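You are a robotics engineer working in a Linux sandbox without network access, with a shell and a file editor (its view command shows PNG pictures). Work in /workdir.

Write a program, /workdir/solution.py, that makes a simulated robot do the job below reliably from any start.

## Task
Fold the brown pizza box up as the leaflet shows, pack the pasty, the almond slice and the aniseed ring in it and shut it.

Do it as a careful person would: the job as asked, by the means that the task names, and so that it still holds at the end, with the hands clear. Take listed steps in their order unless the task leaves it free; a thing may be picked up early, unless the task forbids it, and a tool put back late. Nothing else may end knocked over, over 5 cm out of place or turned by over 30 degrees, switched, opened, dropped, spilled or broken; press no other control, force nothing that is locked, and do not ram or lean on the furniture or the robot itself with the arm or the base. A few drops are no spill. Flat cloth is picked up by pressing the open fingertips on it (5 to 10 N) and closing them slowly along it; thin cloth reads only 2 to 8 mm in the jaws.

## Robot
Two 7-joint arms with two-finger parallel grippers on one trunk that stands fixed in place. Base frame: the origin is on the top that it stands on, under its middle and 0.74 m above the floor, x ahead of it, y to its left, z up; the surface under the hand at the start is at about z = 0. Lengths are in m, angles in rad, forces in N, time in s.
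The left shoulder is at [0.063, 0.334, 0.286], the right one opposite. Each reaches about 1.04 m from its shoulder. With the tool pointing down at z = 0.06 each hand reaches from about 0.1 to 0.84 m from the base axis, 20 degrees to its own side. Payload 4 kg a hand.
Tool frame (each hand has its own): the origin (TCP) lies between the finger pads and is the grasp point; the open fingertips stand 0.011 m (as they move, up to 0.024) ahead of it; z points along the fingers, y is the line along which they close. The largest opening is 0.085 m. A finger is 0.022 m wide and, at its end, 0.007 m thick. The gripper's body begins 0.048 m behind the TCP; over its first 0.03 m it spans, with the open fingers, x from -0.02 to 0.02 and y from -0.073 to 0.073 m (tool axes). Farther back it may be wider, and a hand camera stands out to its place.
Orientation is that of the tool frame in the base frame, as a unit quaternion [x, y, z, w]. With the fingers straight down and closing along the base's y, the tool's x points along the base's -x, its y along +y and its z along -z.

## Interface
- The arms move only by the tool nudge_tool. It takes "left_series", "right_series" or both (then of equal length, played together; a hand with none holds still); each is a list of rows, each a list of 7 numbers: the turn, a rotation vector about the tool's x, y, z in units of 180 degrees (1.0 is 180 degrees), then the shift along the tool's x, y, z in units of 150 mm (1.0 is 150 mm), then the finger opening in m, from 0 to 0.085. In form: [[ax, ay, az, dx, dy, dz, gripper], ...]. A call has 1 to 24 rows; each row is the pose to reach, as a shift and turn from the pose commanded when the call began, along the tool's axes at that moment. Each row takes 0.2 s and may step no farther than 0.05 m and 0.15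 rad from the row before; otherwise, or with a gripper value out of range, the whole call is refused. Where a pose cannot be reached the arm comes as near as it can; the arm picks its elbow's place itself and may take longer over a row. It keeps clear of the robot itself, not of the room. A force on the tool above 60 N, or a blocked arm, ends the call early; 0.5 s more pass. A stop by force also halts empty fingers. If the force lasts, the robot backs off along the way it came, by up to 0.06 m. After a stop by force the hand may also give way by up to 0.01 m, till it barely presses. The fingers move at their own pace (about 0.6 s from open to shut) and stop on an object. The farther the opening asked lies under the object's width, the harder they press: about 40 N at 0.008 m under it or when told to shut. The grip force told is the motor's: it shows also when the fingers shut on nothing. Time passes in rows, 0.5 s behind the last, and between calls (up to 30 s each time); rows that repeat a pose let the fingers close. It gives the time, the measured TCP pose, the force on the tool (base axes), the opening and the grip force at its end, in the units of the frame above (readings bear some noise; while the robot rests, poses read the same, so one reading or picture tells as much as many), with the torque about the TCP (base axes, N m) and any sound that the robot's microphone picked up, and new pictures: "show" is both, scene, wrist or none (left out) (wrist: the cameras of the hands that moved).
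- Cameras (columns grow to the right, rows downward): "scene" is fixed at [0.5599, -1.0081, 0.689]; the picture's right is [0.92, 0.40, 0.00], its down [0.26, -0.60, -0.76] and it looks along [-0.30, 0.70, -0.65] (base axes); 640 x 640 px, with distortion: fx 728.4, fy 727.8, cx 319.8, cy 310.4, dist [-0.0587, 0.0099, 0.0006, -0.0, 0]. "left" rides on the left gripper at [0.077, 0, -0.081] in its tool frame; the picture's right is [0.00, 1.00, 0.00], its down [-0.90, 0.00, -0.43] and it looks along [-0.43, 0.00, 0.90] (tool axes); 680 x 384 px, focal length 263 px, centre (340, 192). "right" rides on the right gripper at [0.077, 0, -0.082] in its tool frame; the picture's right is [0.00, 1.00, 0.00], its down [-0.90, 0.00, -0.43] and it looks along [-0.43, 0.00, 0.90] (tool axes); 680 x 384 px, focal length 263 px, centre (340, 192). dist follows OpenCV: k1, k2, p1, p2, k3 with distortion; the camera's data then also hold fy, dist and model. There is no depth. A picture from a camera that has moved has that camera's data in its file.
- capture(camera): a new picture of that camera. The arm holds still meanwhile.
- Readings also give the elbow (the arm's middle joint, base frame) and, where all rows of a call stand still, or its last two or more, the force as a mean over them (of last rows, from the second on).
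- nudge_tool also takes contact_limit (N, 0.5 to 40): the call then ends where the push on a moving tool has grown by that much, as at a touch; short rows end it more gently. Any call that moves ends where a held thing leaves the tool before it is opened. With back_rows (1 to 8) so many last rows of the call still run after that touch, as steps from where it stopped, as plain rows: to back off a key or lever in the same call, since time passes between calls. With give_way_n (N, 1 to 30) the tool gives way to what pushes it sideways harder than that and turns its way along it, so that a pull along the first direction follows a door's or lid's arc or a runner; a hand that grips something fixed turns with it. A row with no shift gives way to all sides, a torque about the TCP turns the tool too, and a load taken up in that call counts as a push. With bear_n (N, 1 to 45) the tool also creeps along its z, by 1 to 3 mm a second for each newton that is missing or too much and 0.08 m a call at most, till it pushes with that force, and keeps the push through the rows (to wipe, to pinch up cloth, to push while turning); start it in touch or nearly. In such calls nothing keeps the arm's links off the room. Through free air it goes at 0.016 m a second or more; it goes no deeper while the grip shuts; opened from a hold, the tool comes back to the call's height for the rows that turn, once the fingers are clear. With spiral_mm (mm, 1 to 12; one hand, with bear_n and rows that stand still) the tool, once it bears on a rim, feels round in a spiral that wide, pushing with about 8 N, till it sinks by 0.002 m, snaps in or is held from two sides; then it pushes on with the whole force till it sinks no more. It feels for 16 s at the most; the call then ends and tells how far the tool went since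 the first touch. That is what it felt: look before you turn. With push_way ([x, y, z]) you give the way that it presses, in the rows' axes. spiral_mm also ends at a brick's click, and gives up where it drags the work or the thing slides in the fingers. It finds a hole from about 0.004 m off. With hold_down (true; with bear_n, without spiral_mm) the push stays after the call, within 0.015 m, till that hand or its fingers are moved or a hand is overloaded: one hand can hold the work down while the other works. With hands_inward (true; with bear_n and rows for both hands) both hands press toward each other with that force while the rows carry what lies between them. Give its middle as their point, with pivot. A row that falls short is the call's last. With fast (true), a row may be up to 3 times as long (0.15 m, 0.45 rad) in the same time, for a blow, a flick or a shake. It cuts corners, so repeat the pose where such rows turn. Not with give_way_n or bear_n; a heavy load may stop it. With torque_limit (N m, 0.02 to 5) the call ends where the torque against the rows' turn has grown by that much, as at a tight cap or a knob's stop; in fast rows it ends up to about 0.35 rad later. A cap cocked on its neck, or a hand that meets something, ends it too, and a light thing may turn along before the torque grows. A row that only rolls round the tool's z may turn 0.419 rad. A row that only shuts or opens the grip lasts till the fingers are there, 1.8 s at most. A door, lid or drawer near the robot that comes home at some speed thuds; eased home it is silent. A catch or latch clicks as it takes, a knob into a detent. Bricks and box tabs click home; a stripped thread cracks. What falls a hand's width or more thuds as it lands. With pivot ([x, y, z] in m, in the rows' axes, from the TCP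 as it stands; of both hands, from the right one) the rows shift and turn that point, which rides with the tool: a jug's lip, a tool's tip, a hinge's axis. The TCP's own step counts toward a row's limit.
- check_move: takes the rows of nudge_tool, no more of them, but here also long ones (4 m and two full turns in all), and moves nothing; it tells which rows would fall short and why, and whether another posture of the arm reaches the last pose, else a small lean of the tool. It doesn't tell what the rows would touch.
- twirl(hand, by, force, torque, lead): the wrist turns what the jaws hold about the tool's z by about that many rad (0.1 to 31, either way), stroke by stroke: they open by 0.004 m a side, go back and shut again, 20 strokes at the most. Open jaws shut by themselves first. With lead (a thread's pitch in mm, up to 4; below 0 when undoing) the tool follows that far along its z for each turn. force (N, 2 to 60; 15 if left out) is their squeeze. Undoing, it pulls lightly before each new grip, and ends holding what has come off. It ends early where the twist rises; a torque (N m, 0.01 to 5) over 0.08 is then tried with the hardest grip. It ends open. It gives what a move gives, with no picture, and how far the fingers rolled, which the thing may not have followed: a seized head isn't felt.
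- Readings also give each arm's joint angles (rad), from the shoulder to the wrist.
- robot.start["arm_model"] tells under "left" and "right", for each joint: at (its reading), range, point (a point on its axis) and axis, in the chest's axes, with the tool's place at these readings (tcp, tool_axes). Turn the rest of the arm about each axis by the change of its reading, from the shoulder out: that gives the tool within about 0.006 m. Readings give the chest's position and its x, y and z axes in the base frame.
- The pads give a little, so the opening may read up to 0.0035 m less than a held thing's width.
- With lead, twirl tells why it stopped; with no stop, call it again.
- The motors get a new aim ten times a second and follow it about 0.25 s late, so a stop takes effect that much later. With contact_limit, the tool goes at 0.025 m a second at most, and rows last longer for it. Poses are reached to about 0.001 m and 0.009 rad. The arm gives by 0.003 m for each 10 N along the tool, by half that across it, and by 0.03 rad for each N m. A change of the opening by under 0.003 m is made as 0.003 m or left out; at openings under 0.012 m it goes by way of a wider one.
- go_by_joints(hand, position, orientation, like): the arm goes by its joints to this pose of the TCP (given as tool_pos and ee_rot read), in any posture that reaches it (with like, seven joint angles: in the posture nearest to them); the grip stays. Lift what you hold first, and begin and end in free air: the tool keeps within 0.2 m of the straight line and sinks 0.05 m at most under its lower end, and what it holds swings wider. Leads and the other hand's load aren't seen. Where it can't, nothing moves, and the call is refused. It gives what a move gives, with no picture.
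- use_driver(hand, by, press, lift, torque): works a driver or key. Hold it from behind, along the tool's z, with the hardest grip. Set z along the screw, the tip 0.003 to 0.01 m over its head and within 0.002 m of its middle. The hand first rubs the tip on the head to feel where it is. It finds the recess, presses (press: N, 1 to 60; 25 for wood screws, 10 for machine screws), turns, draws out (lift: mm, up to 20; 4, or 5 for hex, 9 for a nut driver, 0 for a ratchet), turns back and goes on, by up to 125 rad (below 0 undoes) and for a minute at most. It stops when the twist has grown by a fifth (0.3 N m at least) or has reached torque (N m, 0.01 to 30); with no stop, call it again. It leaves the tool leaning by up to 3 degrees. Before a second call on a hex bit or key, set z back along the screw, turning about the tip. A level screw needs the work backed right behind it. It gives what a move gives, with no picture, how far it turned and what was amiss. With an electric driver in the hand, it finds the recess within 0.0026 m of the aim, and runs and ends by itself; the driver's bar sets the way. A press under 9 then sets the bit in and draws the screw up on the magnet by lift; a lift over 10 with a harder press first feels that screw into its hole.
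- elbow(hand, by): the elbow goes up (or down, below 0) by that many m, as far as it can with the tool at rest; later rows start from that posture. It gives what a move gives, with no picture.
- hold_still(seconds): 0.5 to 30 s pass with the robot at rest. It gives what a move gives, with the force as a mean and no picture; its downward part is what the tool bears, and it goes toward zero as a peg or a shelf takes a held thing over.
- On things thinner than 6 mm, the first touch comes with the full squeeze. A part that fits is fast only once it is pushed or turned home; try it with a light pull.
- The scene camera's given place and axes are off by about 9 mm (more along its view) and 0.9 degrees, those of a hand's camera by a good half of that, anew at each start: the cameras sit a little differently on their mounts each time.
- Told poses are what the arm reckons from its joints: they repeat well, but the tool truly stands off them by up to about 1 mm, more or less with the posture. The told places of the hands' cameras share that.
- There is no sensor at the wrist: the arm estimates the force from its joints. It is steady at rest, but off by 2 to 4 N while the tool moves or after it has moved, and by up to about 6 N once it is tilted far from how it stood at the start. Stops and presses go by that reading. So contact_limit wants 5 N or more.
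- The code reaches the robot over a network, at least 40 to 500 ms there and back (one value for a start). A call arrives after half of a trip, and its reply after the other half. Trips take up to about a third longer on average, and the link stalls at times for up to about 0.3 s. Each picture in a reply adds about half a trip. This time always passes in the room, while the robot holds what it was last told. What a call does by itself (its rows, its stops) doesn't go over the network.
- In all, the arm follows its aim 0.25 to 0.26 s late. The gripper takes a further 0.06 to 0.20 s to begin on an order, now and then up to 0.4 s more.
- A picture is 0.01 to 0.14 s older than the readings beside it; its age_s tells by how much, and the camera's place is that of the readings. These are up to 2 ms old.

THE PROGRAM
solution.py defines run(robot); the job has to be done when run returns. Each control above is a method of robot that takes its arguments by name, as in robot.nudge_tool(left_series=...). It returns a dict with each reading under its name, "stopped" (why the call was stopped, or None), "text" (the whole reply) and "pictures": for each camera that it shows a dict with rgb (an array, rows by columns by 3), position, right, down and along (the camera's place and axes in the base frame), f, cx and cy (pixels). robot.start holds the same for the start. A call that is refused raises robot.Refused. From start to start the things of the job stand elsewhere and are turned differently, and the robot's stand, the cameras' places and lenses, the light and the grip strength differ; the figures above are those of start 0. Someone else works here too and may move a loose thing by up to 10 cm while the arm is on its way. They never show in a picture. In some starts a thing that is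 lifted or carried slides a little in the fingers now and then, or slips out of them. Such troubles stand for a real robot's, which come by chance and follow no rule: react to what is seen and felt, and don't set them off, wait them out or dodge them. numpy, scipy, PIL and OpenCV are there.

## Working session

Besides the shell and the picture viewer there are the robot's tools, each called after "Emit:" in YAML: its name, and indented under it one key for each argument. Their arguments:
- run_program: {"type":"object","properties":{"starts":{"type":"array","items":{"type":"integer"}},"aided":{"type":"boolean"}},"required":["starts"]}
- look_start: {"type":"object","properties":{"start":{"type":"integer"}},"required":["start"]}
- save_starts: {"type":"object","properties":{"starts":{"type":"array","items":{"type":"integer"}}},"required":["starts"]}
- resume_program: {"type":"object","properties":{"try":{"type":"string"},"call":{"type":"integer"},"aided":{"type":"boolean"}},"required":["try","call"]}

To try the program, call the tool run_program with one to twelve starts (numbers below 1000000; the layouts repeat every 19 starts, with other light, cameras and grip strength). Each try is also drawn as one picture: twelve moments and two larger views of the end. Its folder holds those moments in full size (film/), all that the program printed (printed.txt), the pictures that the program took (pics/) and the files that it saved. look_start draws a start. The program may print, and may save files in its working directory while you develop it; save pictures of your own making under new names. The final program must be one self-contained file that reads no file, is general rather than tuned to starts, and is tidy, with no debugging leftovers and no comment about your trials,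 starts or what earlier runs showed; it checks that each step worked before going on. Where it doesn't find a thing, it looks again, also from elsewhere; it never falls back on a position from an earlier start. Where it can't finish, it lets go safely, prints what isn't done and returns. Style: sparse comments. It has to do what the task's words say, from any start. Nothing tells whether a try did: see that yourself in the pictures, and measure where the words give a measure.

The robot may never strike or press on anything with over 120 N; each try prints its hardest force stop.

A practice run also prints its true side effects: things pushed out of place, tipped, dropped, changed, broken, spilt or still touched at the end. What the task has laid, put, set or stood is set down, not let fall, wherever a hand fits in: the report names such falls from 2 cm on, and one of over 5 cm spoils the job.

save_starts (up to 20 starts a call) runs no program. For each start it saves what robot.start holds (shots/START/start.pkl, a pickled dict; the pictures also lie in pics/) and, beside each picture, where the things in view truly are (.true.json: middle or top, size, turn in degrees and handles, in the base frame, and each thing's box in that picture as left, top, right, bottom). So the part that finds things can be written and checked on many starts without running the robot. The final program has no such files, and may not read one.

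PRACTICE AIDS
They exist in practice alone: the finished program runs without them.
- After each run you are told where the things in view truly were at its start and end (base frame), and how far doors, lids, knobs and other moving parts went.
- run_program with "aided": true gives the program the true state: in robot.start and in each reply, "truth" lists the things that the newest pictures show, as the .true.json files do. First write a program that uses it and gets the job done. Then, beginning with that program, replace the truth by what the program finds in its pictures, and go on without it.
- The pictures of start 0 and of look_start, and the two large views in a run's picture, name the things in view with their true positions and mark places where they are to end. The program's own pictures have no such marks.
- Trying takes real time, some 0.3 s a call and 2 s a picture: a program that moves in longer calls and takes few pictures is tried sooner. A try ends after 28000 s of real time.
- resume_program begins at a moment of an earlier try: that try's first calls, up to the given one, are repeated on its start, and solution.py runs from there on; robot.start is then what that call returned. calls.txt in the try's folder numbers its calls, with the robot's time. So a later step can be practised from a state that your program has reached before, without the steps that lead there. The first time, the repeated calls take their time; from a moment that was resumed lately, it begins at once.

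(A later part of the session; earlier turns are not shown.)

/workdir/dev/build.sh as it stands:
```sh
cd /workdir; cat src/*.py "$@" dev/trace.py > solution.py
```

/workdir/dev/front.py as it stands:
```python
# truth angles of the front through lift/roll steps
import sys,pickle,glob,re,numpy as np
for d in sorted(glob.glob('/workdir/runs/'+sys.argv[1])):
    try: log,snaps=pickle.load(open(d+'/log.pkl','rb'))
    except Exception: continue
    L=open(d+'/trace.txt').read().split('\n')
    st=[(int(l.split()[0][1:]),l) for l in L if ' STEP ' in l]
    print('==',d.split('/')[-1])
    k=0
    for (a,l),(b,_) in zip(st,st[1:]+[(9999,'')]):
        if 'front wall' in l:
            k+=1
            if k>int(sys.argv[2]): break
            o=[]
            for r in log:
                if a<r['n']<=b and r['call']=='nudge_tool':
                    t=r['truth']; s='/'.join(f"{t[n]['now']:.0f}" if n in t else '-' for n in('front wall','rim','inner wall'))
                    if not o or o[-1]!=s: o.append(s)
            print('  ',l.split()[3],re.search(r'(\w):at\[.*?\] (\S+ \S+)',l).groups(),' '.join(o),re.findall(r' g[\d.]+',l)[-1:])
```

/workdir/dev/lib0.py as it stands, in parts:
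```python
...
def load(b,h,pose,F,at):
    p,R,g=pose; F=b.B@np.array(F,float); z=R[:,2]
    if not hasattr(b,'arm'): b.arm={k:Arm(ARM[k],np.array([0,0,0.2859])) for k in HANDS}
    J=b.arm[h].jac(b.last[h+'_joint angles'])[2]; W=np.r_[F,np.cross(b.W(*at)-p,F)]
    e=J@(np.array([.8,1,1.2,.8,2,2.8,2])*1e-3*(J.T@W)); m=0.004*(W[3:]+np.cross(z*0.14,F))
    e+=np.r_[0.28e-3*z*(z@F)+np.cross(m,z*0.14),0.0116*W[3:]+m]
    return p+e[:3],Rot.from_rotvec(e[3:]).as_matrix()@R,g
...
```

```bash
cd /workdir; cat src/45_steps.py src/80_job.py
```

```text
# ---------------------------------------------------------------- the leaflet's steps

# One hand makes one of the moves, the other one of the helps. The box passes through the stages,
# and afterwards the sums of the named folds have to lie in the wanted ranges.
Step = namedtuple('Step', 'name moves helps stages wanted clicks', defaults=[0])
SIDES = {1: 'right', -1: 'left'}
HINGED_LID = ('back wall', 'lid')
FLAT_LID = dict.fromkeys(HINGED_LID, 0)
WINGS = [('right wing',), ('left wing',)]
FRONT = ('front wall', 'rim', 'inner wall')
SPRINGY = [HINGED_LID, ('flap',), *WINGS, FRONT[:1]]
ROLLED = dict.fromkeys([*FRONT, 'right front ear', 'left front ear', 'right side', 'left side'], 90)


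def floor_holds(*force):
    return holds((0, 0), (25, 50), np.array(force, float))


def lid_holds(*force):
    return holds((0, 215), (35, 40), np.array(force, float))


def fold_side(side, folds):
    name, ears = SIDES[side] + ' side', {f'{SIDES[side]} {end} ear': -35 for end in ('front', 'back')}
    return Step('fold up the ' + name, creases(name, 36.5, (0, -25, 25, -50, 50), 153, 18, 7),
                floor_holds(11 * side, 0, -43), [folds | {name: 45}, folds | {name: 90} | ears],
                {(name,): (80, 120)})


def fold_ear(side, end, folds):
    name = SIDES[side] + (' back ear' if end > 0 else ' front ear')
    return Step('turn in the ' + name, ear_tucks(side, end), floor_holds(0, 0, -22),
                [folds | {name: 86}], {(name,): (55, 180)})


def lift_front(folds):
    moves = [Move(raise_front(roll, lean), EASY - 0.7 * abs(lean))
             for lean in (0, 12, -12, 24, -24) for roll in (90, -90)]
    return Step('fold up the front wall', moves, floor_holds(0, -9, -43),
                [folds | dict(zip(FRONT, (38, 12, 9)))], {FRONT[:1]: (22, 95)})


def fold_front(folds):
    roll = np.clip(folds['rim'] + folds['inner wall'] + 10, 30, 90)
    moves = [Move(roll_front(min(folds['front wall'], 50), roll, camera_side, lean), EASY - abs(lean))
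             for lean in (0, 10, -10, 18, -18) for camera_side in (0, 180)]
    stages = [folds | dict(zip(FRONT, angles)) for angles in ((48, 58, 22), (52, 50, 64))]
    return Step('roll in the front wall', moves, floor_holds(0, -3, -35),
                [*stages, folds | ROLLED | {'rim': 81, 'inner wall': 98}], {FRONT[:1]: (78, 110)})


def lock_front(folds):
    moves = [Move(press_rim(down(camera_side) @ turn(Y, lean)), EASY - abs(lean) / 2)
             for lean in (0, 15, -15, 30, -30) for camera_side in (0, 180)]
    return Step('click the tabs home', moves, floor_holds(0, 0, -15), [folds | ROLLED], {}, clicks=2)


def loosen_lid(folds):
    moves = [Move(prise_lid(along, roll, lean), EASY - 0.7 * abs(lean))
             for lean in (0, 12, -12, 24, -24) for along in (0, 35, -35) for roll in (90, -90)]
    return Step('lift the lid off the table', moves, floor_holds(0, 5, -38),
                [folds | {'lid': 45}, folds | {'back wall': 1, 'lid': 15}], {HINGED_LID: (9, 90)})


def fold_back_wall(folds):
    last = folds.get('flap', 0) > 45
    moves = [Move(raise_lid(folds['back wall'], folds['lid'], LID + (1.4 if last else FLAP),
                            camera_side, lean, 7 if last else 1), EASY - abs(lean) / 4)
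             for lean in (0, 25, -25) for camera_side in (0, 180, 90)]
    stages = [folds | dict(zip(HINGED_LID, angles)) for angles in ((0, 30), (0, 60), (90, 45), (38, 35))]
    return Step('fold up the back wall', moves, floor_holds(0, 0, -25), stages,
                {('back wall',): (22, 90), HINGED_LID: (50, 110)})


def lay_lid_back(folds):
    moves = [Move(lay_back(folds['back wall'], folds['lid'], turn(X, -tilt) @ turn(Y, lean) @ down(roll)),
                  EASY) for tilt in (0, 20) for lean in (0, 25, -25) for roll in (0, 180, -90)]
    return Step('lay the lid back', moves, floor_holds(0, 0, -25),
                [folds, folds | FLAT_LID, folds | {'back wall': 4, 'lid': 14}], {HINGED_LID: (0, 28)})


def fold_wing(side, folds):
    name = SIDES[side] + ' wing'
    return Step('crease the ' + name, creases(name, 28.5, (265, 228, 190), 100, 9, 0.5),
                lid_holds(11 * side, 0, -43), [folds | FLAT_LID, folds | {name: 53}], {(name,): (30, 110)})


def fold_flap(folds):
    return Step('fold in the flap', creases('flap', FLAP, (0, -35, 35), 160, 9, 6), lid_holds(0, 9, -43),
                [folds | FLAT_LID, folds | {'flap': 45}, folds | {'flap': 94}], {('flap',): (80, 120)})


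def lower_lid(folds):
    moves, helps = ([Move(carry_lid(side, folds['back wall'], folds['lid'], folds[name + ' wing'],
                                    camera_side, tilt), EASY - abs(tilt + 15) / 8)
                     for tilt in (-15, 0, -30, 15, -45, 28, -60) for camera_side in (0, 180)]
                    for side, name in SIDES.items())
    stages = [folds | {'back wall': 60, 'lid': 40},
              folds | {'back wall': 82, 'lid': 69, 'right wing': 87, 'left wing': 87}]
    return Step('lead the wings into the box', moves, helps, stages,
                {HINGED_LID: (132, 190)} | dict.fromkeys(WINGS, (70, 120)))


def shut_lid(folds):
    leans = [(0, 0)] + [(tilt, toward) for tilt in (18, 35) for toward in range(0, 181, 45)]
    moves = [Move(press_lid(down(roll, tilt, toward)), EASY - tilt / 10)
             for tilt, toward in leans for roll in (0, 90, 180, -90)]
    return Step('press the lid shut', moves, [], [folds | {'back wall': 90, 'lid': 91}],
                {HINGED_LID: (176, 190)})


# The steps within a list may be taken in any order.
FOLDING = [[partial(fold_side, side) for side in SIDES],
           [partial(fold_ear, side, end) for end in (1, -1) for side in SIDES],
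           [lift_front], [fold_front], [lock_front], [loosen_lid], [fold_back_wall], [lay_lid_back],
           [partial(fold_wing, side) for side in SIDES] + [fold_flap], [fold_back_wall]]
SHUTTING = [[lower_lid], [shut_lid]]


# ---------------------------------------------------------------- the job

class Job:
    def __init__(self, robot):
        self.rig = Rig(robot)
        self.arms = self.rig.arms
        self.troubles = (Failed, robot.Refused)
        self.place, self.room = None, None
        self.folds = dict.fromkeys(list(PANELS)[1:], 0)
        self.packed, self.trails, self.tries = {}, {}, Counter()

    @property
    def frame(self):
        return on_table(self.place)

    @property
    def solids(self):
        return self.room.solids + [solid._replace(pose=self.frame @ solid.pose) for solid in box_solids(self.folds)]

    @property
    def landmarks(self):
        corners = box_corners(self.folds)
        return np.vstack([carried(self.frame, corners['floor']), carried(self.frame, corners['lid']),
                          solid_corners(leaflet_solid(self.room.leaflet))])

    def viewpoints(self, arm, target, height, solids):
        """Postures from which a hand's camera looks down on a point, the most upright first."""
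        poses = []
        for tilt, aside, toward, side in itertools.product((15, 0), (0, 70, 140, 220), range(0, 360, 45),
                                                           range(0, 360, 30)):
            axes = down(side, -tilt, side)
            camera = np.array([*target[:2] + aside * ray(toward), height])
            poses.append((aside - tilt, pose_of(camera - axes @ CAMERA, axes)))
        joints, spare = arm.posture(np.array([pose for _, pose in sorted(poses, key=lambda pair: pair[0])]))
        return joints[np.minimum(2 * spare, clearance(*arm.balls(joints, 85), solids)) > 30]

    def look_from(self, arm, target, height, solids, roll=None):
        postures = self.viewpoints(arm, target, height, solids)
        roll = arm.joints[6] if roll is None else roll
        for posture in postures[(abs(postures[:, 6] - roll) + np.linspace(0, 2, len(postures))).argsort()]:
            if rest_room(self.rig.other(arm), parts := [standing(arm, posture, 85)], solids).max() > 25:
                self.rig.bring(parts, solids)
                return self.rig.views(arm.name)
        raise Failed('there is no place to look from')

    def nearest(self, point):
        return min(self.arms, key=lambda arm: norm(arm.shoulder[:2] - point[:2]))

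    def overview(self, arm):
        with contextlib.suppress(Failed):
            return self.look_from(arm, self.frame @ (0, 70, 0, 1), 400, self.solids) + self.rig.views('scene')
        return self.rig.views()

    def survey(self):
        """Finds everything on the table, and from the flat blank how the cameras truly sit."""
        rig = self.rig
        middle = np.mean([arm.pose[:3, 3] for arm in self.arms], 0) * [0.6, 1, 0]
        for arm in self.arms:
            rig.nudge(arm, max(0, 310 - arm.pose[2, 3]) * Z)
        unknown = ROBOT_BODY + [TABLE_TOP._replace(pose=shifted(TABLE_TOP.pose, 265 * Z))]
        for height, roll in ((440, 1.3), (480, 0.8), (410, 1.8)):
            rig.mounts.update({camera: np.zeros(6) for camera in rig.mounts})
            views = rig.views('left', 'right')
            rig.bring([], unknown)
            views += rig.views()
            self.place = search_box(views, middle, (500, 650, 180), self.folds)
            for arm, sign in itertools.product(self.arms, (-1, 1)):
                views += self.look_from(arm, self.frame @ (0, 70, 0, 1), height, unknown, sign * roll)
            wrong, doubt, self.place = fit_blank(views, self.place)
            self.room = search_room(views, self.place)
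            if self.room and doubt < 1 and wrong < 0.012:
                for arm in self.arms[::-1]:
                    views += self.look_from(arm, self.frame @ (0, 30, 0, 1), 240, self.solids, 0)
                self.place, _, _ = fit_box(views, self.place, self.folds, {}, list(rig.mounts), (8, 4, 3))
                if misfit(views[-2:], self.place, self.folds) < 0.02:
                    return
        raise Failed('the flat box, the board or the leaflet is not in sight')

    def measure(self, views, changed=(), guesses=()):
        """Updates the box's place and folds; the changed groups of folds may stand anyhow."""
        guesses = guesses or [self.folds]
        springy = [names for names in SPRINGY if names not in changed]
        searches = [(0, changed), (160, [*changed, *(names for names in springy if guesses[0][names[-1]])])]
        near = self.nearest(self.place)
        for arm, last_resort in ((None, []), (near, []), (self.rig.other(near), [(400, [*changed, *springy])])):
            if arm:
                views = views + self.overview(arm)
            self.room.leaflet = track(self.room.leaflet, leaflet_probes(views[-3:], self.place, self.folds))
            for (reach, groups), guess in itertools.product(searches + last_resort, guesses):
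                place = search_box(views, self.place, (reach, reach, reach / 3.5), guess) if reach else self.place
                place, folds, doubt = match_box(views, place, guess, groups, self.room)
                if misfit(views, place, folds, self.room) < 0.018:
                    if doubt < 0.6:
                        self.place, self.folds = place, folds
                        return
                    if not arm:
                        break
        raise Failed('the box is not in sight')

    def confirm(self, arm):
        if misfit(self.rig.views(arm.name, 'scene'), self.place, self.folds, self.room) > 0.04:
            raise Failed('the box has moved')

    def slide(self, merit, suits):
        """Moves the box by its walls to a place that suits, if there is one."""
        way = plan_slide(merit, suits, self.place, self.folds, self.arms, self.room)
        while way is not None and len(way) > 1:
            part, count = plan_hold([self.place, *way[1:]], self.folds, self.arms, self.room)
            if not part:
                raise Failed('no hand can move the box')
            arm, (above, *along) = part.arm, part.ways[:count + 1]
            self.rig.bring([part], self.solids)
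            self.confirm(arm)
            self.rig.play({arm: along[:1]})
            self.rig.nudge(arm, gap=0)
            self.rig.play({arm: [grip._replace(pose=shifted(grip.pose, Z), gap=0) for grip in along]}, stride=12)
            self.place, way = way[count - 1], way[count - 1:]
            self.rig.nudge(arm, gap=above.gap)
            self.rig.nudge(arm, 60 * Z)
            self.measure(self.rig.views())

    def choose(self, groups):
        """The next step and the arms' parts in it; the box is moved where there is no room."""
        def first_step(place):
            for make, step in steps.items():
                if parts := plan_step(step, self.arms, on_table(place), self.room, least):
                    return make, parts
            return None

        def fresh(make):
            """The step, with less merit for the ways of doing it that have failed."""
            step = make(self.folds)
            return step._replace(**{kind: [
                move._replace(merit=max(4, move.merit - 6 * self.tries[make, kind, number]))
                for number, move in enumerate(getattr(step, kind))] for kind in ('moves', 'helps')})

        steps = {make: fresh(make) for make in groups[0]}
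        can_slide = max(self.folds[name + ' side'] for name in SIDES.values()) > 75
        for least, slide in itertools.product((13, 8, 3), (can_slide, False)):
            if found := first_step(self.place):
                return found
            if slide:
                self.slide(partial(room_ahead, groups, self.folds, self.arms, self.room, least + 2), first_step)
        raise Failed('there is no room to ' + steps[groups[0][0]].name)

    def attempt(self, make, parts):
        """Carries a step out and sees that it worked."""
        rig, planned = self.rig, self.landmarks
        self.tries.update((make, kind, part.number) for kind, part in zip(('moves', 'helps'), parts))
        rig.bring(parts, self.solids)
        self.measure(rig.views())
        if norm(self.landmarks - planned).max() > 25:
            raise Failed('the box or the leaflet has moved')
        step = make(self.folds)
        tracks = {part.arm: moves[part.number].ways for part, moves in zip(parts, (step.moves, step.helps))}
        if held := holds_still(parts[-1].ways):
            (worker, work), (holder, holding) = tracks.items()
            rig.play({holder: holding[:2]}, self.frame)
            self.confirm(worker)
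        guesses, self.folds = [*step.stages[::-1], self.folds], step.stages[-1]
        try:
            if held:
                rig.play({holder: holding[2:]}, self.frame)
                rig.feel_through(worker, work, self.frame)
                rig.play({holder: holding[::-1]}, self.frame)
            else:
                rig.play(tracks, self.frame)
        except self.troubles:
            rig.let_go()
            guesses.append(guesses.pop(0))
        self.measure(rig.views(), step.wanted, guesses)
        if not self.meets(step):
            views = self.overview(self.nearest(self.place))
            guesses.sort(key=lambda guess: round(misfit(views, self.place, guess, self.room), 2))
            self.measure(views, step.wanted, guesses)
        if not self.meets(step):
            raise Failed('could not ' + step.name)
        self.tries.clear()

    def meets(self, step):
        return self.rig.clicks >= step.clicks and all(low <= sum(self.folds[name] for name in names) <= high
                                                      for names, (low, high) in step.wanted.items())

    def persist(self, action, tries):
        """Repeats an action that fails, each time with the hands freed and a new look at the box."""
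        for _ in range(tries - 1):
            try:
                return action()
            except self.troubles:
                self.rig.let_go()
                self.measure(self.rig.views())
        return action()

    def fold(self, groups=FOLDING):
        def next_step():
            make, parts = self.choose(groups + SHUTTING)
            self.attempt(make, parts)
            return make

        while groups:
            done = self.persist(next_step, 8)
            groups = [group for group in ([make for make in groups[0] if make is not done], *groups[1:]) if group]

    def shut(self):
        def lower_and_press():
            if not self.meets(lower_lid(self.folds)):
                self.attempt(*self.choose(SHUTTING))
            self.attempt(*self.choose(SHUTTING[1:]))

        self.persist(lower_and_press, 5)

    def level(self, place):
        """The height of what a pastry lies on at a place."""
        if (abs(seen_from(self.room.board, place)[:2]) < (62, 134)).all():
            return 12
        return CARD if (abs(seen_from(self.place, place)[:2]) < 90).all() else 0

    def foods_near(self, target, foods):
        """Looks from above a point for some pastries."""
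        room, found = self.room, {}
        [view] = self.look_from(self.nearest(target), target, 290, self.solids)
        room.board = track(room.board, board_probes([view], self.place, self.folds))
        room.leaflet = track(room.leaflet, leaflet_probes([view], self.place, self.folds))
        for food in foods:
            place, score = search_food(view, food, target, 150, self.level(target), room)
            if self.level(place) != self.level(target):
                place, score = search_food(view, food, place, 40, self.level(place), room)
            if score > 1.22:
                found[food] = place
        return found

    def find_foods(self):
        """The pastries that are not packed; each is sought where it has last been, then beside that."""
        loose, trails = {}, [*reversed(self.trails.items()), *((food, [self.room.board]) for food in FOODS)]
        asides = [(0, 0, 0), (70, 70, 0), (-70, -70, 0), (70, -70, 0), (-70, 70, 0)]
        for aside, (sought, trail) in itertools.product(asides, trails):
            for target in trail:
                missing = [food for food in FOODS if food not in loose | self.packed]
                if sought not in missing:
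                    break
                for food, place in self.foods_near(target + aside, missing).items():
                    spot = seen_from(self.place, place)
                    if abs(carried(on_table(spot), food.outline(0))[:, :2] - (0, 4)).max() < 78:
                        self.packed[food] = spot
                    else:
                        loose[food] = place
        if len(loose | self.packed) < len(FOODS):
            raise Failed('a pastry is not in sight')
        return loose

    def carry(self, food, loose):
        """Lays a pastry into the box."""
        def planned(box):
            high = [solid._replace(pose=on_table(box) @ solid.pose)
                    for solid in box_solids(self.folds) if solid.pose[2, 3] > 45]
            return plan_carry(food, loose, level, self.packed, box, self.arms, self.room.solids[1:] + high)

        def nearness(boxes):
            return -norm((on_table(boxes) @ (0, -150, 0, 1))[:, :2] - place[:2]) / 10

        rig, place, level = self.rig, loose[food], self.level(loose[food])
        if not planned(self.place):
            self.slide(nearness, planned)
        if not (part := planned(self.place)):
            raise Failed(f'there is no room to carry the {food.name}')
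        arm, (above, close, *lower), (*over, lay, away) = part.arm, part.ways[:6], part.ways[6:]
        rig.bring([part], self.solids)
        rig.play({arm: [close]})
        seen, score = search_food(*rig.views(arm.name), food, place, 40, level, self.room)
        if score < 0.75 or norm(seen[:2] - place[:2]) > 9:
            raise Failed(f'the {food.name} has moved')
        rig.play({arm: lower}, stride=1.2, contact_limit=6)
        rig.grip_gently(arm, lay.gap)
        try:
            for ways in (over[:1], over[1:], [lay]):
                rig.play({arm: [way._replace(gap=arm.gap) for way in ways]}, stride=18, carrying=True)
        finally:
            self.trails[food] = [arm.pose[:3, 3], *(way.at for way in over[::3])]
        rig.nudge(arm, gap=arm.gap + 12)
        rig.play({arm: [away._replace(gap=arm.gap)]})

    def pack(self):
        """Packs the pastries in their order, save where one lies in another's way."""
        def pack_one():
            if loose := self.find_foods():
                self.carry(max((food for food in FOODS if food in loose),
                               key=lambda food: bool(grips_on(food, loose))), loose)
            return loose

        for _ in range(9):
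            if not self.persist(pack_one, 6):
                return
        raise Failed('the pastries do not stay in the box')

    def leave(self):
        with contextlib.suppress(*self.troubles):
            self.rig.let_go()
            if self.room:
                self.rig.bring([], self.solids)


def run(robot):
    job = Job(robot)
    tasks = [('find the things', job.survey), ('fold the box', job.fold),
             ('pack the pastries', job.pack), ('shut the box', job.shut)]
    try:
        while tasks:
            tasks[0][1]()
            tasks.pop(0)
    except Exception as trouble:
        print(f'Stopped: {trouble}. Not done: {", ".join(name for name, _ in tasks)}.')
    job.leave()
```

```bash
cd /workdir; cat src/70_rig.py; cat dev/lg.py; cat dev/trace.py
```

```text
# ---------------------------------------------------------------- the robot

TABLE_TOP = Solid(pose_of(-500 * Z, np.eye(3)), (3000, 3000, 500))


class Rig:
    """Moves the arms and takes the pictures."""

    def __init__(self, robot):
        self.robot = robot
        self.arms = [Arm(name, robot.start) for name in ('left', 'right')]
        self.mounts = {camera: np.zeros(6) for camera in ('left', 'right', 'scene')}
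        self.clicks = 0

    def other(self, arm):
        return self.arms[arm is self.arms[0]]

    def views(self, *cameras):
        places = {arm.name: {'position': (arm.pose @ [*CAMERA, 1])[:3] / 1000} for arm in self.arms}
        solids = ROBOT_BODY + [solid for arm in self.arms for solid in arm.solids]
        return [View(camera, self.robot.capture(camera=camera)['pictures'][camera] | places.get(camera, {}),
                     self.mounts, solids) for camera in cameras or self.mounts]

    def note(self, reply):
        self.clicks += sum(line.count('click') for line in re.findall('heard:.*', reply['text']))
        for arm in self.arms:
            arm.read(reply)
            if reply['stopped'] or arm.name + ' hand out of reach' in reply['text']:
                arm.aim = arm.pose
        return reply

    def play(self, tracks, frame=np.eye(4), stride=30, carrying=False, **options):
        """Takes one or both arms through waypoints, which are given in a frame."""
        now = {arm: (arm.aim, arm.gap) for arm in self.arms}
        rows = []
        for ways in zip(*tracks.values()):
            legs = {}
            for arm, way in zip(tracks, ways):
                way = moved(way, frame)
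                start, end = now[arm][0], arm.loaded(way.pose, way.force, way.at)
                twist = Rotation.from_matrix(start[:3, :3].T @ end[:3, :3]).as_rotvec()
                legs[arm] = start, (end - start)[:3, 3], twist, way.gap
            count = 1 + int(max(max(norm(shift) / stride, norm(twist) / 0.12) for _, shift, twist, _ in legs.values()))
            for part in np.arange(1, count + 1) / count:
                for arm, (start, shift, twist, gap) in legs.items():
                    axes = start[:3, :3] @ Rotation.from_rotvec(part * twist).as_matrix()
                    now = now | {arm: (pose_of(start[:3, 3] + part * shift, axes), gap)}
                rows.append(now)
            rows += [now] * round(5 * ways[0].pause)
        while rows:
            batch, rows = rows[:24], rows[24:]
            reply = self.send(batch, [arm for arm in self.arms if arm in tracks or arm.aim is not now[arm][0]], options)
            if 'held thing left' in (reply['stopped'] or ''):
                if carrying:
                    raise Failed('a pastry slipped from the fingers')
                rows = batch[int(re.search(r'row (\d+)', reply['stopped'])[1]) - 1:] + rows
            elif reply['stopped'] or 'out of reach' in reply['text']:
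                raise Failed(reply['stopped'] or re.search('.*out of reach.*', reply['text'])[0])

    def feel_through(self, arm, ways, frame):
        while ways:
            count = next((i + 1 for i, way in enumerate(ways) if way.check), len(ways))
            self.play({arm: ways[:count]}, frame)
            way, ways = moved(ways[count - 1], frame), ways[count:]
            if way.check == 'grip':
                opening = np.inf
                while arm.opening < opening - 0.5:
                    opening = arm.opening
                    self.play({arm: [way]})
                if arm.opening > 5 * CARD:
                    raise Failed('the card has jammed')
            elif way.check == 'free':
                if norm(arm.force) > 14:
                    raise Failed('the card has jammed')
            elif way.check:
                along = way.force / norm(way.force)
                farther = ((arm.pose @ np.linalg.inv(way.pose) @ [*way.at, 1])[:3] - way.at) @ along
                frame = shifted(frame, np.clip(farther if way.check == 'touch' else -farther, -5, 5) * along)

    def send(self, rows, arms, options):
        series = {}
        for arm in arms:
            changes = np.linalg.inv(arm.aim) @ [row[arm][0] for row in rows]
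            series[arm.name + '_series'] = np.c_[
                Rotation.from_matrix(changes[:, :3, :3]).as_rotvec() / np.pi, changes[:, :3, 3] / 150,
                [np.clip(row[arm][1], 0, 85) / 1000 for row in rows]].tolist()
        reply = self.robot.nudge_tool(**series, **options)
        for arm in arms:
            arm.aim, arm.gap = rows[-1][arm]
        return self.note(reply)

    def nudge(self, arm, by=(0, 0, 0), gap=None, **options):
        way = Way(shifted(arm.aim, by), arm.gap if gap is None else gap)
        self.play({arm: [way]}, **options)

    def let_go(self):
        """Takes the load off both hands, frees the fingers and lifts them."""
        self.play({arm: [Way(arm.pose, arm.gap)] for arm in self.arms})
        for arm in sorted(self.arms, key=lambda arm: -arm.pose[2, 3]):
            if arm.opening > 1.5 and arm.squeeze > 1:
                self.nudge(arm, gap=min(85, arm.opening + 12))
            if arm.pose[2, 3] < 100:
                self.nudge(arm, (100 - arm.pose[2, 3]) * Z)

    def grip_gently(self, arm, width):
        """Shuts the fingers bit by bit, each time from a wider gap, till they just hold."""
        for gap in np.arange(width + 0.3, width - 8, -0.35):
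            self.play({arm: [Way(arm.aim, gap + 5, pause=0.6), Way(arm.aim, gap, pause=0.8)]})
            if arm.squeeze > 2.7:
                return
        raise Failed('there is nothing between the fingers')

    def swing(self, arm, joints):
        pose = arm.links(joints)[2]
        reply = self.robot.go_by_joints(
            hand=arm.name, position=(pose[:3, 3] / 1000).tolist(), like=(joints * arm.signs).tolist(),
            orientation=Rotation.from_matrix(pose[:3, :3]).as_quat().tolist())
        arm.aim = pose
        if self.note(reply)['stopped']:
            raise Failed(reply['stopped'])

    def travel(self, part, solids):
        """Takes an arm to the start of its part if a way is free, and tells whether it did."""
        arm, other, gap = part.arm, self.other(part.arm), part.ways[0].gap
        if gap < arm.gap:
            self.nudge(arm, gap=gap)
        if arm.opening > arm.gap + 2 and arm.squeeze > 2:
            self.nudge(arm, gap=85)
            self.nudge(arm, 50 * Z)
        route = plan_route(arm, part.joints[0], arm.gap, solids + [TABLE_TOP], other.balls(other.joints, other.gap))
        if route is None:
            return False
        try:
            for target in route:
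                if abs(arm.links(target)[2] - arm.aim).max() > 0.02 or abs(target - arm.joints).max() > 0.25:
                    self.swing(arm, target)
        except self.robot.Refused:
            return False
        if gap != arm.gap:
            self.nudge(arm, gap=gap)
        return True

    def bring(self, parts, solids):
        """Takes arms to the starts of their parts; one that has none waits out of the way."""
        busy = {part.arm: part for part in parts}
        goals = {arm: plan_rest(arm, parts, solids) for arm in self.arms if arm not in busy} | busy
        waiting = list(goals)
        for attempt in range(5):
            waiting = [arm for arm in waiting if not self.travel(goals[arm], solids)]
            if not waiting:
                return
            if attempt:
                stuck, other = waiting = [waiting[0], self.other(waiting[0])]
                passage = goals[stuck]._replace(joints=np.linspace(stuck.joints, goals[stuck].joints[0], 9))
                self.travel(plan_rest(other, [passage], solids), solids)
        raise Failed('the arms find no free way')


import sys,pickle,glob,numpy as np
np.set_printoptions(precision=1,suppress=True,linewidth=220)
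d=glob.glob(f'/workdir/runs/{sys.argv[1]}*')[0]
log,snaps=pickle.load(open(d+'/log.pkl','rb'))
a,b=int(sys.argv[2]),int(sys.argv[3])
for r in log:
    if a<=r['n']<=b and 'left_tool_pos' in r and r['call']!='capture':
        sn=[s for s in snaps if s['n']<r['n']]; p=np.array(sn[-1]['place']) if sn else np.zeros(3)
        c,s=np.cos(np.radians(p[2])),np.sin(np.radians(p[2])); R=np.array([[c,-s,0],[s,c,0],[0,0,1]])
        o=f"#{r['n']} {r['t']:.0f} {r['call'][:5]} "
        for h in('left','right'):
            if h+'_series' in r['kw'] or r['kw'].get('hand')==h or len(sys.argv)>4:
                o+=f" {h[0]}{len(r['kw'].get(h+'_series',[]))}:{(np.array(r[h+'_tool_pos'])*1e3-p*[1,1,0])@R} F{np.array(r[h+'_ft_force'])@R} g{r[h+'_finger_gap']*1e3:.0f}/{r[h+'_finger_force']:.0f}"
                if len(sys.argv)>4 and sys.argv[4]=='q': o+=str(np.round(r[h+'_joint angles'],2).tolist())
        print(o,(r['stopped'] or '')[:60])


# ======== development tracing (not part of the final program)
import pickle as _pk, traceback as _tb
np.set_printoptions(precision=1, suppress=True, linewidth=220)
_SH={'inner wall':'iw','rim':'wt','front wall':'fw','right front ear':'rfe','left front ear':'lfe','right back ear':'rbe','left back ear':'lbe','right side':'rs','left side':'ls','back wall':'bw','lid':'lid','flap':'flap','right wing':'rw','left wing':'lw','right tab':'rt','left tab':'lt'}
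_TN={'wall top':'rim','lid flap':'flap','right lid wing':'right wing','left lid wing':'left wing'}
class _Spy:
    def __init__(s, robot):
        s.r=robot; s.start=robot.start; s.Refused=robot.Refused; s.log=[]; s.n=0; s.t=0; s.truth={}; s.lines=[]; s.snaps=[]; s.pics=0
    def __getattr__(s, name):
        def call(**kw):
            s.n+=1
            try: r=getattr(s.r,name)(**kw)
            except s.Refused as e: s.say('REFUSED',name,e); raise
            s.t=r.get('t',s.t); s.pics+=name=='capture'
            tr={_TN.get(n:=t['name'].replace('brown pizza box ',''),n):t|{'n':s.n} for t in r.get('truth',[])}; s.truth.update(tr)
            s.log.append({k:v for k,v in r.items() if k not in('pictures','truth')}|{'call':name,'kw':kw,'n':s.n,'truth':tr})
            ex=[l for l in r['text'].split('\n') if any(k in l for k in ('stopped','reach','heard'))]
            if ex: s.say('  !',*[l[:150] for l in ex])
            return r
        return call
    def say(s,*a):
        l=f'#{s.n} {s.t:.0f}s '+' '.join(map(str,a)); s.lines+=[l]*(l not in s.lines[-1:]); open('trace.txt','w').write('\n'.join(s.lines)+'\n')
    def true_place(s):
        P={'right side':(86.5,0),'left side':(-86.5,0),'front wall':(0,-91.5),'back wall':(0,91.5)}; fresh={n:t for n,t in s.truth.items() if t['n']>s.n-4}
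        A=[complex(*v) for n,v in P.items() if n in fresh]; Q=[complex(*fresh[n]['pivot'][:2])*1e3 for n in P if n in fresh]
        if len(A)<2: return None,fresh
        A=np.array(A);Q=np.array(Q); a=np.angle(np.sum((Q-Q.mean())*np.conj(A-A.mean()))); o=Q.mean()-A.mean()*np.exp(1j*a)
        return np.array([o.real,o.imag,np.degrees(a)]),fresh
def _state(job,names=()):
    s=job.rig.robot; p,fresh=s.true_place()
    return f"{job.place} err{wrap(job.place-p) if p is not None else ''} "+' '.join(f"{_SH[n]}={a:.0f}"+(f"({fresh[n]['now']:.0f})" if n in fresh and abs(fresh[n]['now']-a)>1.5 else '') for n,a in job.folds.items() if n in names or n in fresh and abs(fresh[n]['now']-a)>7)
def _wrap(name,before=None,after=None):
    f=getattr(Job,name)
    def g(job,*a,**k):
        if before: before(job,*a,**k)
        try: r=f(job,*a,**k)
        except Exception as e: job.rig.robot.say('  EXC in',name,repr(e)[:200]); raise
        if after: after(job,r,*a,**k)
        return r
    setattr(Job,name,g)
def _snap(job,tag,**more):
    s=job.rig.robot
    s.snaps.append(dict(tag=tag,n=s.n,pics=s.pics,place=job.place.tolist(),folds={k:float(v) for k,v in job.folds.items()},mounts={k:v.tolist() for k,v in job.rig.mounts.items()},room=[job.room.table.tolist(),job.room.board.tolist(),job.room.leaflet.tolist()],clicks=job.rig.clicks,true=s.true_place(),**more))
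    _pk.dump((s.log,s.snaps),open('log.pkl','wb'))
def _way(p): w=p.ways[len(p.ways)//2]; z=w.pose[:3,2]; return f"{p.arm.name[0]}:at{p.ways[0].at[:2].round()} tilt{np.degrees(np.arccos(-z[2])):.0f}@{np.degrees(np.arctan2(-z[1],-z[0])):.0f} cam{np.degrees(np.arctan2(w.pose[1,0],w.pose[0,0])):.0f}"
_wrap('survey',after=lambda j,r:(j.rig.robot.say('SURVEY',_state(j),'board',j.room.board,'leaflet',j.room.leaflet,*j.rig.mounts.values()),_snap(j,'survey')))
_wrap('choose',before=lambda j,g:_snap(j,'choose',left=[[m(j.folds).name for m in x] for x in g]))
_wrap('attempt',before=lambda j,m,parts:j.rig.robot.say('STEP',m(j.folds).name,*map(_way,parts)),after=None)
_wrap('meets',after=lambda j,r,st:j.rig.robot.say('   ',r,_state(j,sum(st.wanted,()))))
_wrap('confirm');_wrap('carry')
_wrap('slide',before=lambda j,*a:j.rig.robot.say('SLIDE'),after=lambda j,r,*a:j.rig.robot.say('   ',_state(j)))
_wrap('measure',before=lambda j,v,names=(),g=():_snap(j,'measure',views=len(v),names=list(names),guesses=list(g)),after=lambda j,r,v,names=(),g=():(_snap(j,'measured'),not names and j.folds['lid']+j.folds['back wall']>40 and j.rig.robot.say('    pre',_state(j,('back wall','lid','right wing','left wing')))))
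_wrap('look_from',before=lambda j,arm,t,h,*a:j.room and any(j.folds.values()) and j.rig.robot.say('  look',arm.name,h))
_sf=search_food
def search_food(v,food,*a):
    R=r,sc=_sf(v,food,*a); t=_SPY[0].truth.get(food.name)
    _SPY[0].lines[-1]+=f" {food.name[:3]}{sc:.2f}"+('' if sc<1 else f"e{r[:2]-np.array(t['centre'][:2])*1e3}" if t else f'{r.round()}')
    return R
_wrap('pack',before=lambda j:(_snap(j,'pack'),j.rig.robot.say('PACK')))
_SPY=[]
_tk=track
def track(p,P):
    r=_tk(p,P)
    if norm(r-p)>12: _SPY[0].say('  TRACKED',p,r,[(t['centre'],t['yaw']) for k,t in _SPY[0].truth.items() if k in('leaflet','baking board')])
    return r
_gg=Rig.grip_gently
def _g(r,arm,w): _gg(r,arm,w); r.robot.say(f'   grip {arm.gap:.1f} {arm.squeeze}')
Rig.grip_gently=_g
_vw=Rig.views
def _v(r,*c):
    V=_vw(r,*c)
    for v,l in zip(V,r.robot.log[-len(V):]): l['told']=v.told
    return V
Rig.views=_v
_ft=Rig.play
def _p(r,tracks,frame=np.eye(4),**k):
    _ft(r,tracks,frame,**k)
    for arm,w in tracks.items():
        if w[-1].check=='grip': r.robot.lines[-1]+=f' g{arm.opening:.1f}'
        elif w[-1].check=='free': r.robot.lines[-1]+=f' f{norm(arm.force):.0f}'
        elif w[-1].check:
            way=moved(w[-1],frame); al=way.force/norm(way.force); r.robot.lines[-1]+=f" [{((arm.pose@np.linalg.inv(way.pose)@[*way.at,1])[:3]-way.at)@al:.1f} {-arm.force@al:.0f}N]"
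Rig.play=_p
_nt=Rig.note
def _n(r,reply):
    _nt(r,reply); r.robot.log[-1]['aims']={a.name:(a.aim,a.gap) for a in r.arms}; return reply
Rig.note=_n
_run=run
def run(robot):
    spy=_Spy(robot); _SPY.append(spy)
    try: _run(spy)
    except Exception: spy.say(_tb.format_exc()[-700:])
    _pk.dump((spy.log,spy.snaps),open('log.pkl','wb'))
```

```bash
cd /workdir; timeout 100 python - <<'E'
import pickle,numpy as np
np.set_printoptions(precision=1,suppress=True,linewidth=220)
log,snaps=pickle.load(open('runs/061_start53/log.pkl','rb'))
for r in log:
    if 180<=r['n']<=186:
        print(r['n'],[round(x[6]*1e3) for x in r['kw'].get('right_series',[])])
        print('  gap',r['right_finger_gap'],r['right_finger_force'],r['right_moment'],{k:round(r['truth'][k]['now']) for k in('front wall','rim','inner wall','right front ear','left front ear') if k in r['truth']})
print([r for r in log if r['n']==183][0]['text'][:900])
E
ls runs/061_start53/film runs/061_start53/pics | head -60 | tr '\n' ' '; cat dev/x6.py; cat dev/resume.py
```

```text
180 [0, 0, 0, 0, 0, 0, 0, 0, 0, 0, 0, 4, 8, 12, 16, 20, 24, 28, 32, 36, 40, 39, 37, 34]
  gap 0.0381 1.7 [-0.06, -0.34, 0.07] {'front wall': 91, 'rim': 36, 'inner wall': 24, 'right front ear': 90, 'left front ear': 90}
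181 [32, 29, 25, 21, 24, 24, 28, 28, 28, 28, 28, 28, 28, 24, 0, 0, 0, 0, 0, 0, 0, 0, 0, 0]
  gap 0.0366 5.6 [-0.04, -0.01, -0.02] {'front wall': 86, 'rim': 73, 'inner wall': 21, 'right front ear': 89, 'left front ear': 89}
182 [0]
  gap 0.0366 5.4 [-0.06, -0.02, -0.01] {'front wall': 86, 'rim': 73, 'inner wall': 21, 'right front ear': 89, 'left front ear': 89}
183 [0, 0, 0, 0, 0, 0, 0, 0, 0, 0, 0]
  gap 0.0366 5.1 [-0.06, -0.04, -0.03] {'front wall': 86, 'rim': 73, 'inner wall': 21, 'right front ear': 89, 'left front ear': 89}
184 [0, 0]
  gap 0.0363 4.1 [-0.11, 0.02, -0.1] {'front wall': 88, 'rim': 72, 'inner wall': 18, 'right front ear': 89, 'left front ear': 89}
185 [48]
  gap 0.0544 1.0 [-0.05, 0.11, 0.08] {'front wall': 91, 'rim': 65, 'inner wall': 15, 'right front ear': 90, 'left front ear': 90}
186 [48, 48, 48]
  gap 0.0496 0.1 [-0.26, -0.33, -0.14] {'front wall': 52, 'rim': 41, 'inner wall': 11, 'right front ear': 85, 'left front ear': 85}
t: 422.3
left_tool_pos: [0.3032, -0.4497, 0.0283]
left_ee_rot: [0.613, 0.724, -0.205, 0.243]
left_ft_force: [-2.0, 4.0, 26.9]
left_mean force: [-2.02, 4.13, 26.95]
left_moment: [-0.66, -0.03, 0.04]
left_finger_gap: 0.0
left_finger_force: 20.9
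left_joint angles: [1.211, 1.134, -0.031, 1.082, -0.293, 0.298, -2.698]
left_elbow: [0.1991, -0.025, 0.4639]
right_tool_pos: [0.39, -0.4591, 0.0326]
right_ee_rot: [0.759, -0.645, -0.067, -0.054]
right_ft_force: [-1.4, 1.7, 5.8]
right_mean force: [-1.39, 1.71, 5.8]
right_moment: [-0.06, -0.04, -0.03]
right_finger_gap: 0.0366
right_finger_force: 5.1
right_joint angles: [-0.571, 0.651, -0.106, 2.058, -0.138, 0.548, -0.805]
right_elbow: [0.271, -0.472, 0.6212]
right joints allow a turn about the tool's z of: [3.316, -5.061]
chest position: [-0.0001, 0.0002, 0.2859]
chest axes: [[1.0, 0.0, 0.0003], [0.0, 1.0, -0.0005], [-0.0003, 0.0005, 1.0]]
runs/061_start53/film: 00_0s.png 01_132s.png 02_234s.png 03_393s.png 04_477s.png 05_616s.png 06_707s.png 07_767s.png 08_815s.png 09_843s.png 10_904s.png 11_960s.png  runs/061_start53/pics: 000_left.json 000_left.png 000_right.json 000_right.png 000_scene.json 000_scene.png 003_left.json 003_left.png 004_right.json 004_right.png 009_left.json 009_left.png 010_right.json 010_right.png 011_scene.json 011_scene.png 015_left.json 015_left.png 019_left.json 019_left.png 024_right.json 024_right.png 027_right.json 027_right.png 030_right.json 030_right.png 034_left.json 034_left.png 041_left.json 041_left.png 042_right.json 042_right.png 043_scene.json 043_scene.png 045_left.json 045_left.png 046_scene.json 046_scene.png 059_left.json 059_left.png 060_right.json 060_right.png 061_scene.json 061_scene.png 067_left.json _WATCH=('front wall','rim','inner wall')
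def run(robot):
    job=restore(robot); P=Rig.play
    def play(r,tracks,frame=np.eye(4),**k):
        (arm,w),*_=tracks.items()
        if len(tracks)==1 and len(w)==9 and w[0].pause==1:
            show(job,arm,'squeezed')
            for x in w: P(r,{arm:[x]},frame,**k); show(job,arm,'  ')
        else: P(r,tracks,frame,**k)
    Rig.play=play
    job.attempt(*job.choose(rest_of(job,FOLDING)))
    job.attempt(*job.choose(rest_of(job,FOLDING)[1:]))
# resume.py RUN CALL xfile : builds solution.py with restore(robot)->job at that call
exec(open('/workdir/dev/v0.py').read())
import os
log,snaps,_=runlog(sys.argv[1]); n=int(sys.argv[2]); s=[s for s in snaps if s['n']<=n][-1]
d=glob.glob(f'/workdir/runs/{sys.argv[1]}*')[0]; st=pickle.load(open(f"/workdir/shots/{int(d.split('start')[-1])%19}/start.pkl",'rb'))
arms=[Arm(h,st) for h in('left','right')]
for l in log:
    if l['n']>n or l['call']=='capture': continue
    last=l
    for a in arms:
        a.read(l); k=l['kw']
        if 'aims' in l: a.aim,a.gap=l['aims'][a.name]; continue
        if l['call']=='go_by_joints' and k['hand']==a.name: a.aim=pose_of(np.array(k['position'])*1e3,Rotation.from_quat(k['orientation']).as_matrix())
        if a.name+'_series' in k: r=np.array(k[a.name+'_series'][-1]); a.aim=a.aim@pose_of(r[3:6]*150,Rotation.from_rotvec(r[:3]*np.pi).as_matrix()); a.gap=r[6]*1e3
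        if l['stopped']: a.aim=a.pose
J=lambda x: json.loads(json.dumps(x,default=lambda o:o.tolist()))
left=[x for x in snaps if x['n']<=n and 'left' in x][-1]['left']
state=J(dict({k:s[k] for k in('place','folds','mounts','room','clicks','tag')},left=left,n=n,aims={a.name:(a.aim,a.gap) for a in arms},start={k:v for k,v in last.items() if k.startswith(('left_','right_','chest'))}|{'arm_model':st['arm_model']}))
open('/tmp/restore.py','w').write(f'''

_S={state!r}
def restore(robot):
    robot.start=_S['start']; robot.n=_S['n']; job=Job(robot); job.place=np.array(_S['place']); job.folds|=_S['folds']; job.room=Room(*map(np.array,_S['room']))
    job.rig.mounts.update({{k:np.array(v) for k,v in _S['mounts'].items()}}); job.rig.clicks=_S['clicks']
    for a in job.arms: a.aim,a.gap=np.array(_S['aims'][a.name][0]),_S['aims'][a.name][1]
    robot.say('RESUME'); return job
def rest_of(job,groups):
    L=[x for x in _S['left'] if 'lead' not in x[0] and 'shut' not in x[0]]; g=[list(x) for x in groups[len(groups)-len(L):]]; g[0]=[m for m in g[0] if m(job.folds).name in L[0]]; return g
def show(job,arm,tag=''):
    s=job.rig.robot; R=job.frame[:3,:3]
    s.say(tag,(arm.pose[:3,3]+tip_length(arm.opening)*arm.pose[:3,2]-job.frame[:3,3])@R,'F',arm.force@R,f'g{{arm.opening:.1f}}/{{arm.squeeze:.0f}}',' '.join(f"{{_SH[k]}}={{t['now']:.0f}}" for k,t in s.truth.items() if k in _WATCH and t['n']==s.n))
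''')
os.system('sh /workdir/dev/build.sh /tmp/restore.py '+' '.join(sys.argv[3:]))
```

```bash
cd /workdir; timeout 200 python dev/front.py '05[457]_*' 4 | grep -E "==|roll" | cut -c1-150 | awk '/==/{n=$2;next}{print n,$0}' | grep -v "tilt9" | sed 's/   roll//' ; sed -n 1,60p src/30_box.py
```

```text
054_start10  ('l', 'tilt12@-90 cam0') 39/9/11 91/77/26 90/72/108 90/73/107 90/75/104 90/75/103 [' g9.2']
054_start11  ('r', 'tilt12@-90 cam0') 37/9/10 91/75/26 90/72/108 90/73/108 90/75/104 90/75/103 [' g9.2']
054_start12  ('r', 'tilt12@-90 cam0') 38/11/9 91/79/22 90/72/109 90/72/108 90/74/104 90/75/104 [' g9.2']
054_start13  ('r', 'tilt12@-90 cam180') 39/10/11 91/78/25 90/72/108 90/73/108 90/74/104 90/75/104 [' g9.3']
054_start16  ('r', 'tilt16@-50 cam2') 38/10/10 91/76/24 90/71/109 90/72/109 90/72/108 90/74/104 []
054_start17  ('r', 'tilt12@-90 cam0') 38/10/12 91/78/26 88/95/63 88/93/65 88/90/70 87/89/59 51/54/37 [' g21.1']
054_start17  ('r', 'tilt14@90 cam0') 51/54/37 36/76/48 55/75/47 54/75/47 39/77/49 44/54/37 [' g36.7']
054_start17  ('r', 'tilt17@54 cam-2') 44/54/37 35/78/50 53/76/46 52/76/46 43/76/48 45/54/37 [' g35.5']
054_start2  ('r', 'tilt12@-90 cam0') 38/8/12 91/75/29 90/72/109 90/72/108 90/74/104 [' g9.1']
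054_start5  ('r', 'tilt12@-90 cam0') 39/8/12 91/76/28 90/72/108 90/73/107 90/75/104 [' g9.2']
054_start6  ('r', 'tilt12@-90 cam0') 38/11/10 91/79/24 90/97/46 90/72/108 90/73/107 89/76/103 []
054_start7  ('l', 'tilt12@-90 cam180') 38/10/11 91/71/27 90/71/109 90/72/106 [' g9.2']
054_start8  ('r', 'tilt12@-90 cam180') 39/9/11 91/76/26 90/72/108 90/74/104 [' g9.1']
054_start9  ('l', 'tilt12@-90 cam180') 38/10/9 91/80/22 90/71/109 90/72/109 90/74/104 [' g9.4']
055_start10  ('l', 'tilt12@-90 cam0') 37/12/7 91/84/18 90/72/108 90/74/104 90/75/104 [' g9.2']
055_start14  ('r', 'tilt12@-90 cam0') 38/9/12 91/76/27 90/72/109 90/72/108 90/74/104 [' g9.2']
055_start15  ('r', 'tilt16@-130 cam178') 38/13/6 91/29/14 84/75/14 86/74/12 91/68/9 52/43/6 [' g39.5']
055_start15  ('r', 'tilt7@-90 cam180') 52/43/6 86/83/13 90/72/109 90/72/108 90/75/104 [' g9.2']
055_start17  ('r', 'tilt12@-90 cam0') 38/12/8 91/83/19 90/72/108 90/73/108 90/74/104 90/75/104 [' g9.1']
055_start18  ('l', 'tilt12@-90 cam180') 38/8/12 91/77/26 90/71/109 90/72/108 90/74/105 90/74/104 [' g9.2']
055_start19  ('r', 'tilt12@-90 cam180') 37/10/10 91/77/24 90/71/109 90/72/109 90/74/104 [' g9.2']
055_start2  ('r', 'tilt12@-90 cam0') 38/8/13 91/73/30 90/72/108 90/74/104 [' g9.1']
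055_start20  ('r', 'tilt12@-90 cam180') 38/9/11 91/74/27 90/72/108 90/74/104 [' g9.3']
055_start22  ('r', 'tilt12@-90 cam0') 38/9/12 91/72/30 90/72/108 90/74/104 90/75/104 [' g9.2']
055_start23  ('r', 'tilt12@-90 cam180') 37/10/10 91/77/24 90/72/108 90/74/104 90/75/104 [' g9.2']
055_start7  ('l', 'tilt12@-90 cam180') 37/10/10 91/76/25 90/72/108 90/74/104 [' g9.2']
055_start9  ('l', 'tilt12@-90 cam180') 38/8/12 91/74/30 90/71/109 90/72/109 90/74/105 90/74/104 [' g9.4']
057_start10  ('l', 'tilt12@-90 cam0') 37/11/9 91/80/22 90/72/108 90/74/104 90/75/104 [' g9.2']
057_start17  ('r', 'tilt12@-90 cam180') 38/12/8 91/81/20 90/72/108 90/74/104 90/75/104 [' g9.1']
057_start22  ('r', 'tilt12@-90 cam0') 39/10/10 38/10/10 91/22/16 62/93/20 62/93/19 75/85/13 50/54/10 -/54/10 [' g34.8']
057_start22  ('r', 'tilt15@-90 cam180') -/54/10 50/54/10 76/81/15 91/95/58 86/88/46 52/56/32 -/56/32 [' g52.8']
057_start22  ('r', 'tilt15@-90 cam180') -/56/32 52/56/32 88/97/53 90/71/109 90/72/108 89/76/103 89/76/102 [' g9.2']
057_start24  ('r', 'tilt12@-90 cam0') 38/9/12 91/73/29 90/71/109 90/74/105 90/74/104 [' g9.2']
057_start25  ('r', 'tilt12@-90 cam180') 38/10/11 91/76/26 90/72/109 90/74/104 [' g9.2']
057_start28  ('r', 'tilt12@-90 cam0') 36/11/9 90/79/22 90/70/110 90/71/109 90/74/105 [' g9.4']
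057_start29  ('l', 'tilt12@-90 cam0') 37/12/7 91/82/19 90/71/109 90/72/109 90/72/108 90/74/104 90/75/104 [' g9.2']
057_start30  ('r', 'tilt12@-90 cam0') 39/10/11 91/76/26 90/71/109 52/52/63 [' g9.2']
057_start30  ('r', 'tilt15@-90 cam180') 52/52/63 87/68/89 90/69/111 52/52/65 [' g9.2']
057_start30  ('r', 'tilt15@-90 cam180') 52/52/65 86/59/95 90/65/115 52/43/67 []
057_start31  ('r', 'tilt12@-90 cam0') 38/8/12 91/72/29 90/72/109 90/74/104 [' g9.2']
057_start32  ('r', 'tilt12@-90 cam0') 39/12/9 91/80/22 90/72/108 90/75/104 [' g9.2']
057_start35  ('r', 'tilt12@-90 cam0') 37/11/9 91/79/22 90/72/109 90/72/108 90/74/104 [' g9.1']
057_start36  ('r', 'tilt12@-90 cam180') 38/10/12 91/75/27 90/71/109 90/74/105 [' g9.2']
# ---------------------------------------------------------------- the things

CARD = 2.8
HALF_WIDTH, HALF_DEPTH, WALL, RIM, LID, FLAP = 86.5, 91.5, 38.2, 6.8, 173.0, 29.0
Panel = namedtuple('Panel', 'parent hinge outward outline')


def cut_panels():
    """The flat blank: each panel's parent, a point of its crease, its way out and its outline."""
    def mirrored(*half):
        return np.array([*half, *((-x, y) for x, y in half[::-1])], float)

    panels = {
        'floor': Panel(None, None, None, mirrored((86.5, -91.5), (86.5, 91.5))),
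        'front wall': Panel('floor', -91.5 * Y, -Y, mirrored((86.5, -129.7), (86.5, -91.5))),
        'rim': Panel('front wall', -129.7 * Y, -Y, mirrored((83, -136.5), (83, -129.7))),
        'inner wall': Panel('rim', -136.5 * Y, -Y, mirrored((81, -171.5), (83, -136.5))),
        'back wall': Panel('floor', 91.5 * Y, Y, mirrored((86.5, 91.5), (86.5, 129.7))),
        'lid': Panel('back wall', 129.7 * Y, Y, mirrored((82, 129.7), (82, 302.7))),
        'flap': Panel('lid', 302.7 * Y, Y, mirrored((77, 302.7), (65, 331.5)))}
    for s, side in ((1, 'right'), (-1, 'left')):
        def outline(*points):
            return (np.array(points, float) * [s, 1])[::s]

        panels[side + ' side'] = Panel('floor', s * 86.5 * X, s * X, outline(
            (86.5, -88.2), (123.5, -88.2), (123.5, 88.2), (86.5, 88.2)))
        panels[side + ' front ear'] = Panel(side + ' side', -88.2 * Y, -Y, outline(
            (89, -136), (112, -136), (122, -118), (122, -88.2), (89, -88.2)))
        panels[side + ' back ear'] = Panel(side + ' side', 88.2 * Y, Y, outline(
            (89, 88.2), (122, 88.2), (122, 113), (112, 133), (89, 133)))
        panels[side + ' wing'] = Panel('lid', s * 82 * X, s * X, outline(
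            (82, 134.5), (94, 141), (103, 152), (111, 168), (111, 284), (82, 296)))
        panels[side + ' tab'] = Panel('inner wall', -171.5 * Y, -Y, outline(
            (32, -174.3), (63, -174.3), (64.5, -171.5), (30.5, -171.5)))
    return panels


PANELS = cut_panels()


def panel_poses(folds):
    poses = {'floor': np.eye(4)}
    for name, panel in list(PANELS.items())[1:]:
        axes = turn(np.cross(panel.outward, Z), folds.get(name, 0))
        hinge = panel.hinge + CARD / 2 * Z
        poses[name] = poses[panel.parent] @ pose_of(hinge - axes @ hinge, axes)
    return poses


def prism(outline, height):
    return np.array([(x, y, z) for z in (0, height) for x, y in outline])


def box_corners(folds):
    """The corners of each panel in the box's frame."""
    return {name: carried(pose, prism(PANELS[name].outline, CARD))
            for name, pose in panel_poses(folds).items()}


def box_solids(folds):
```

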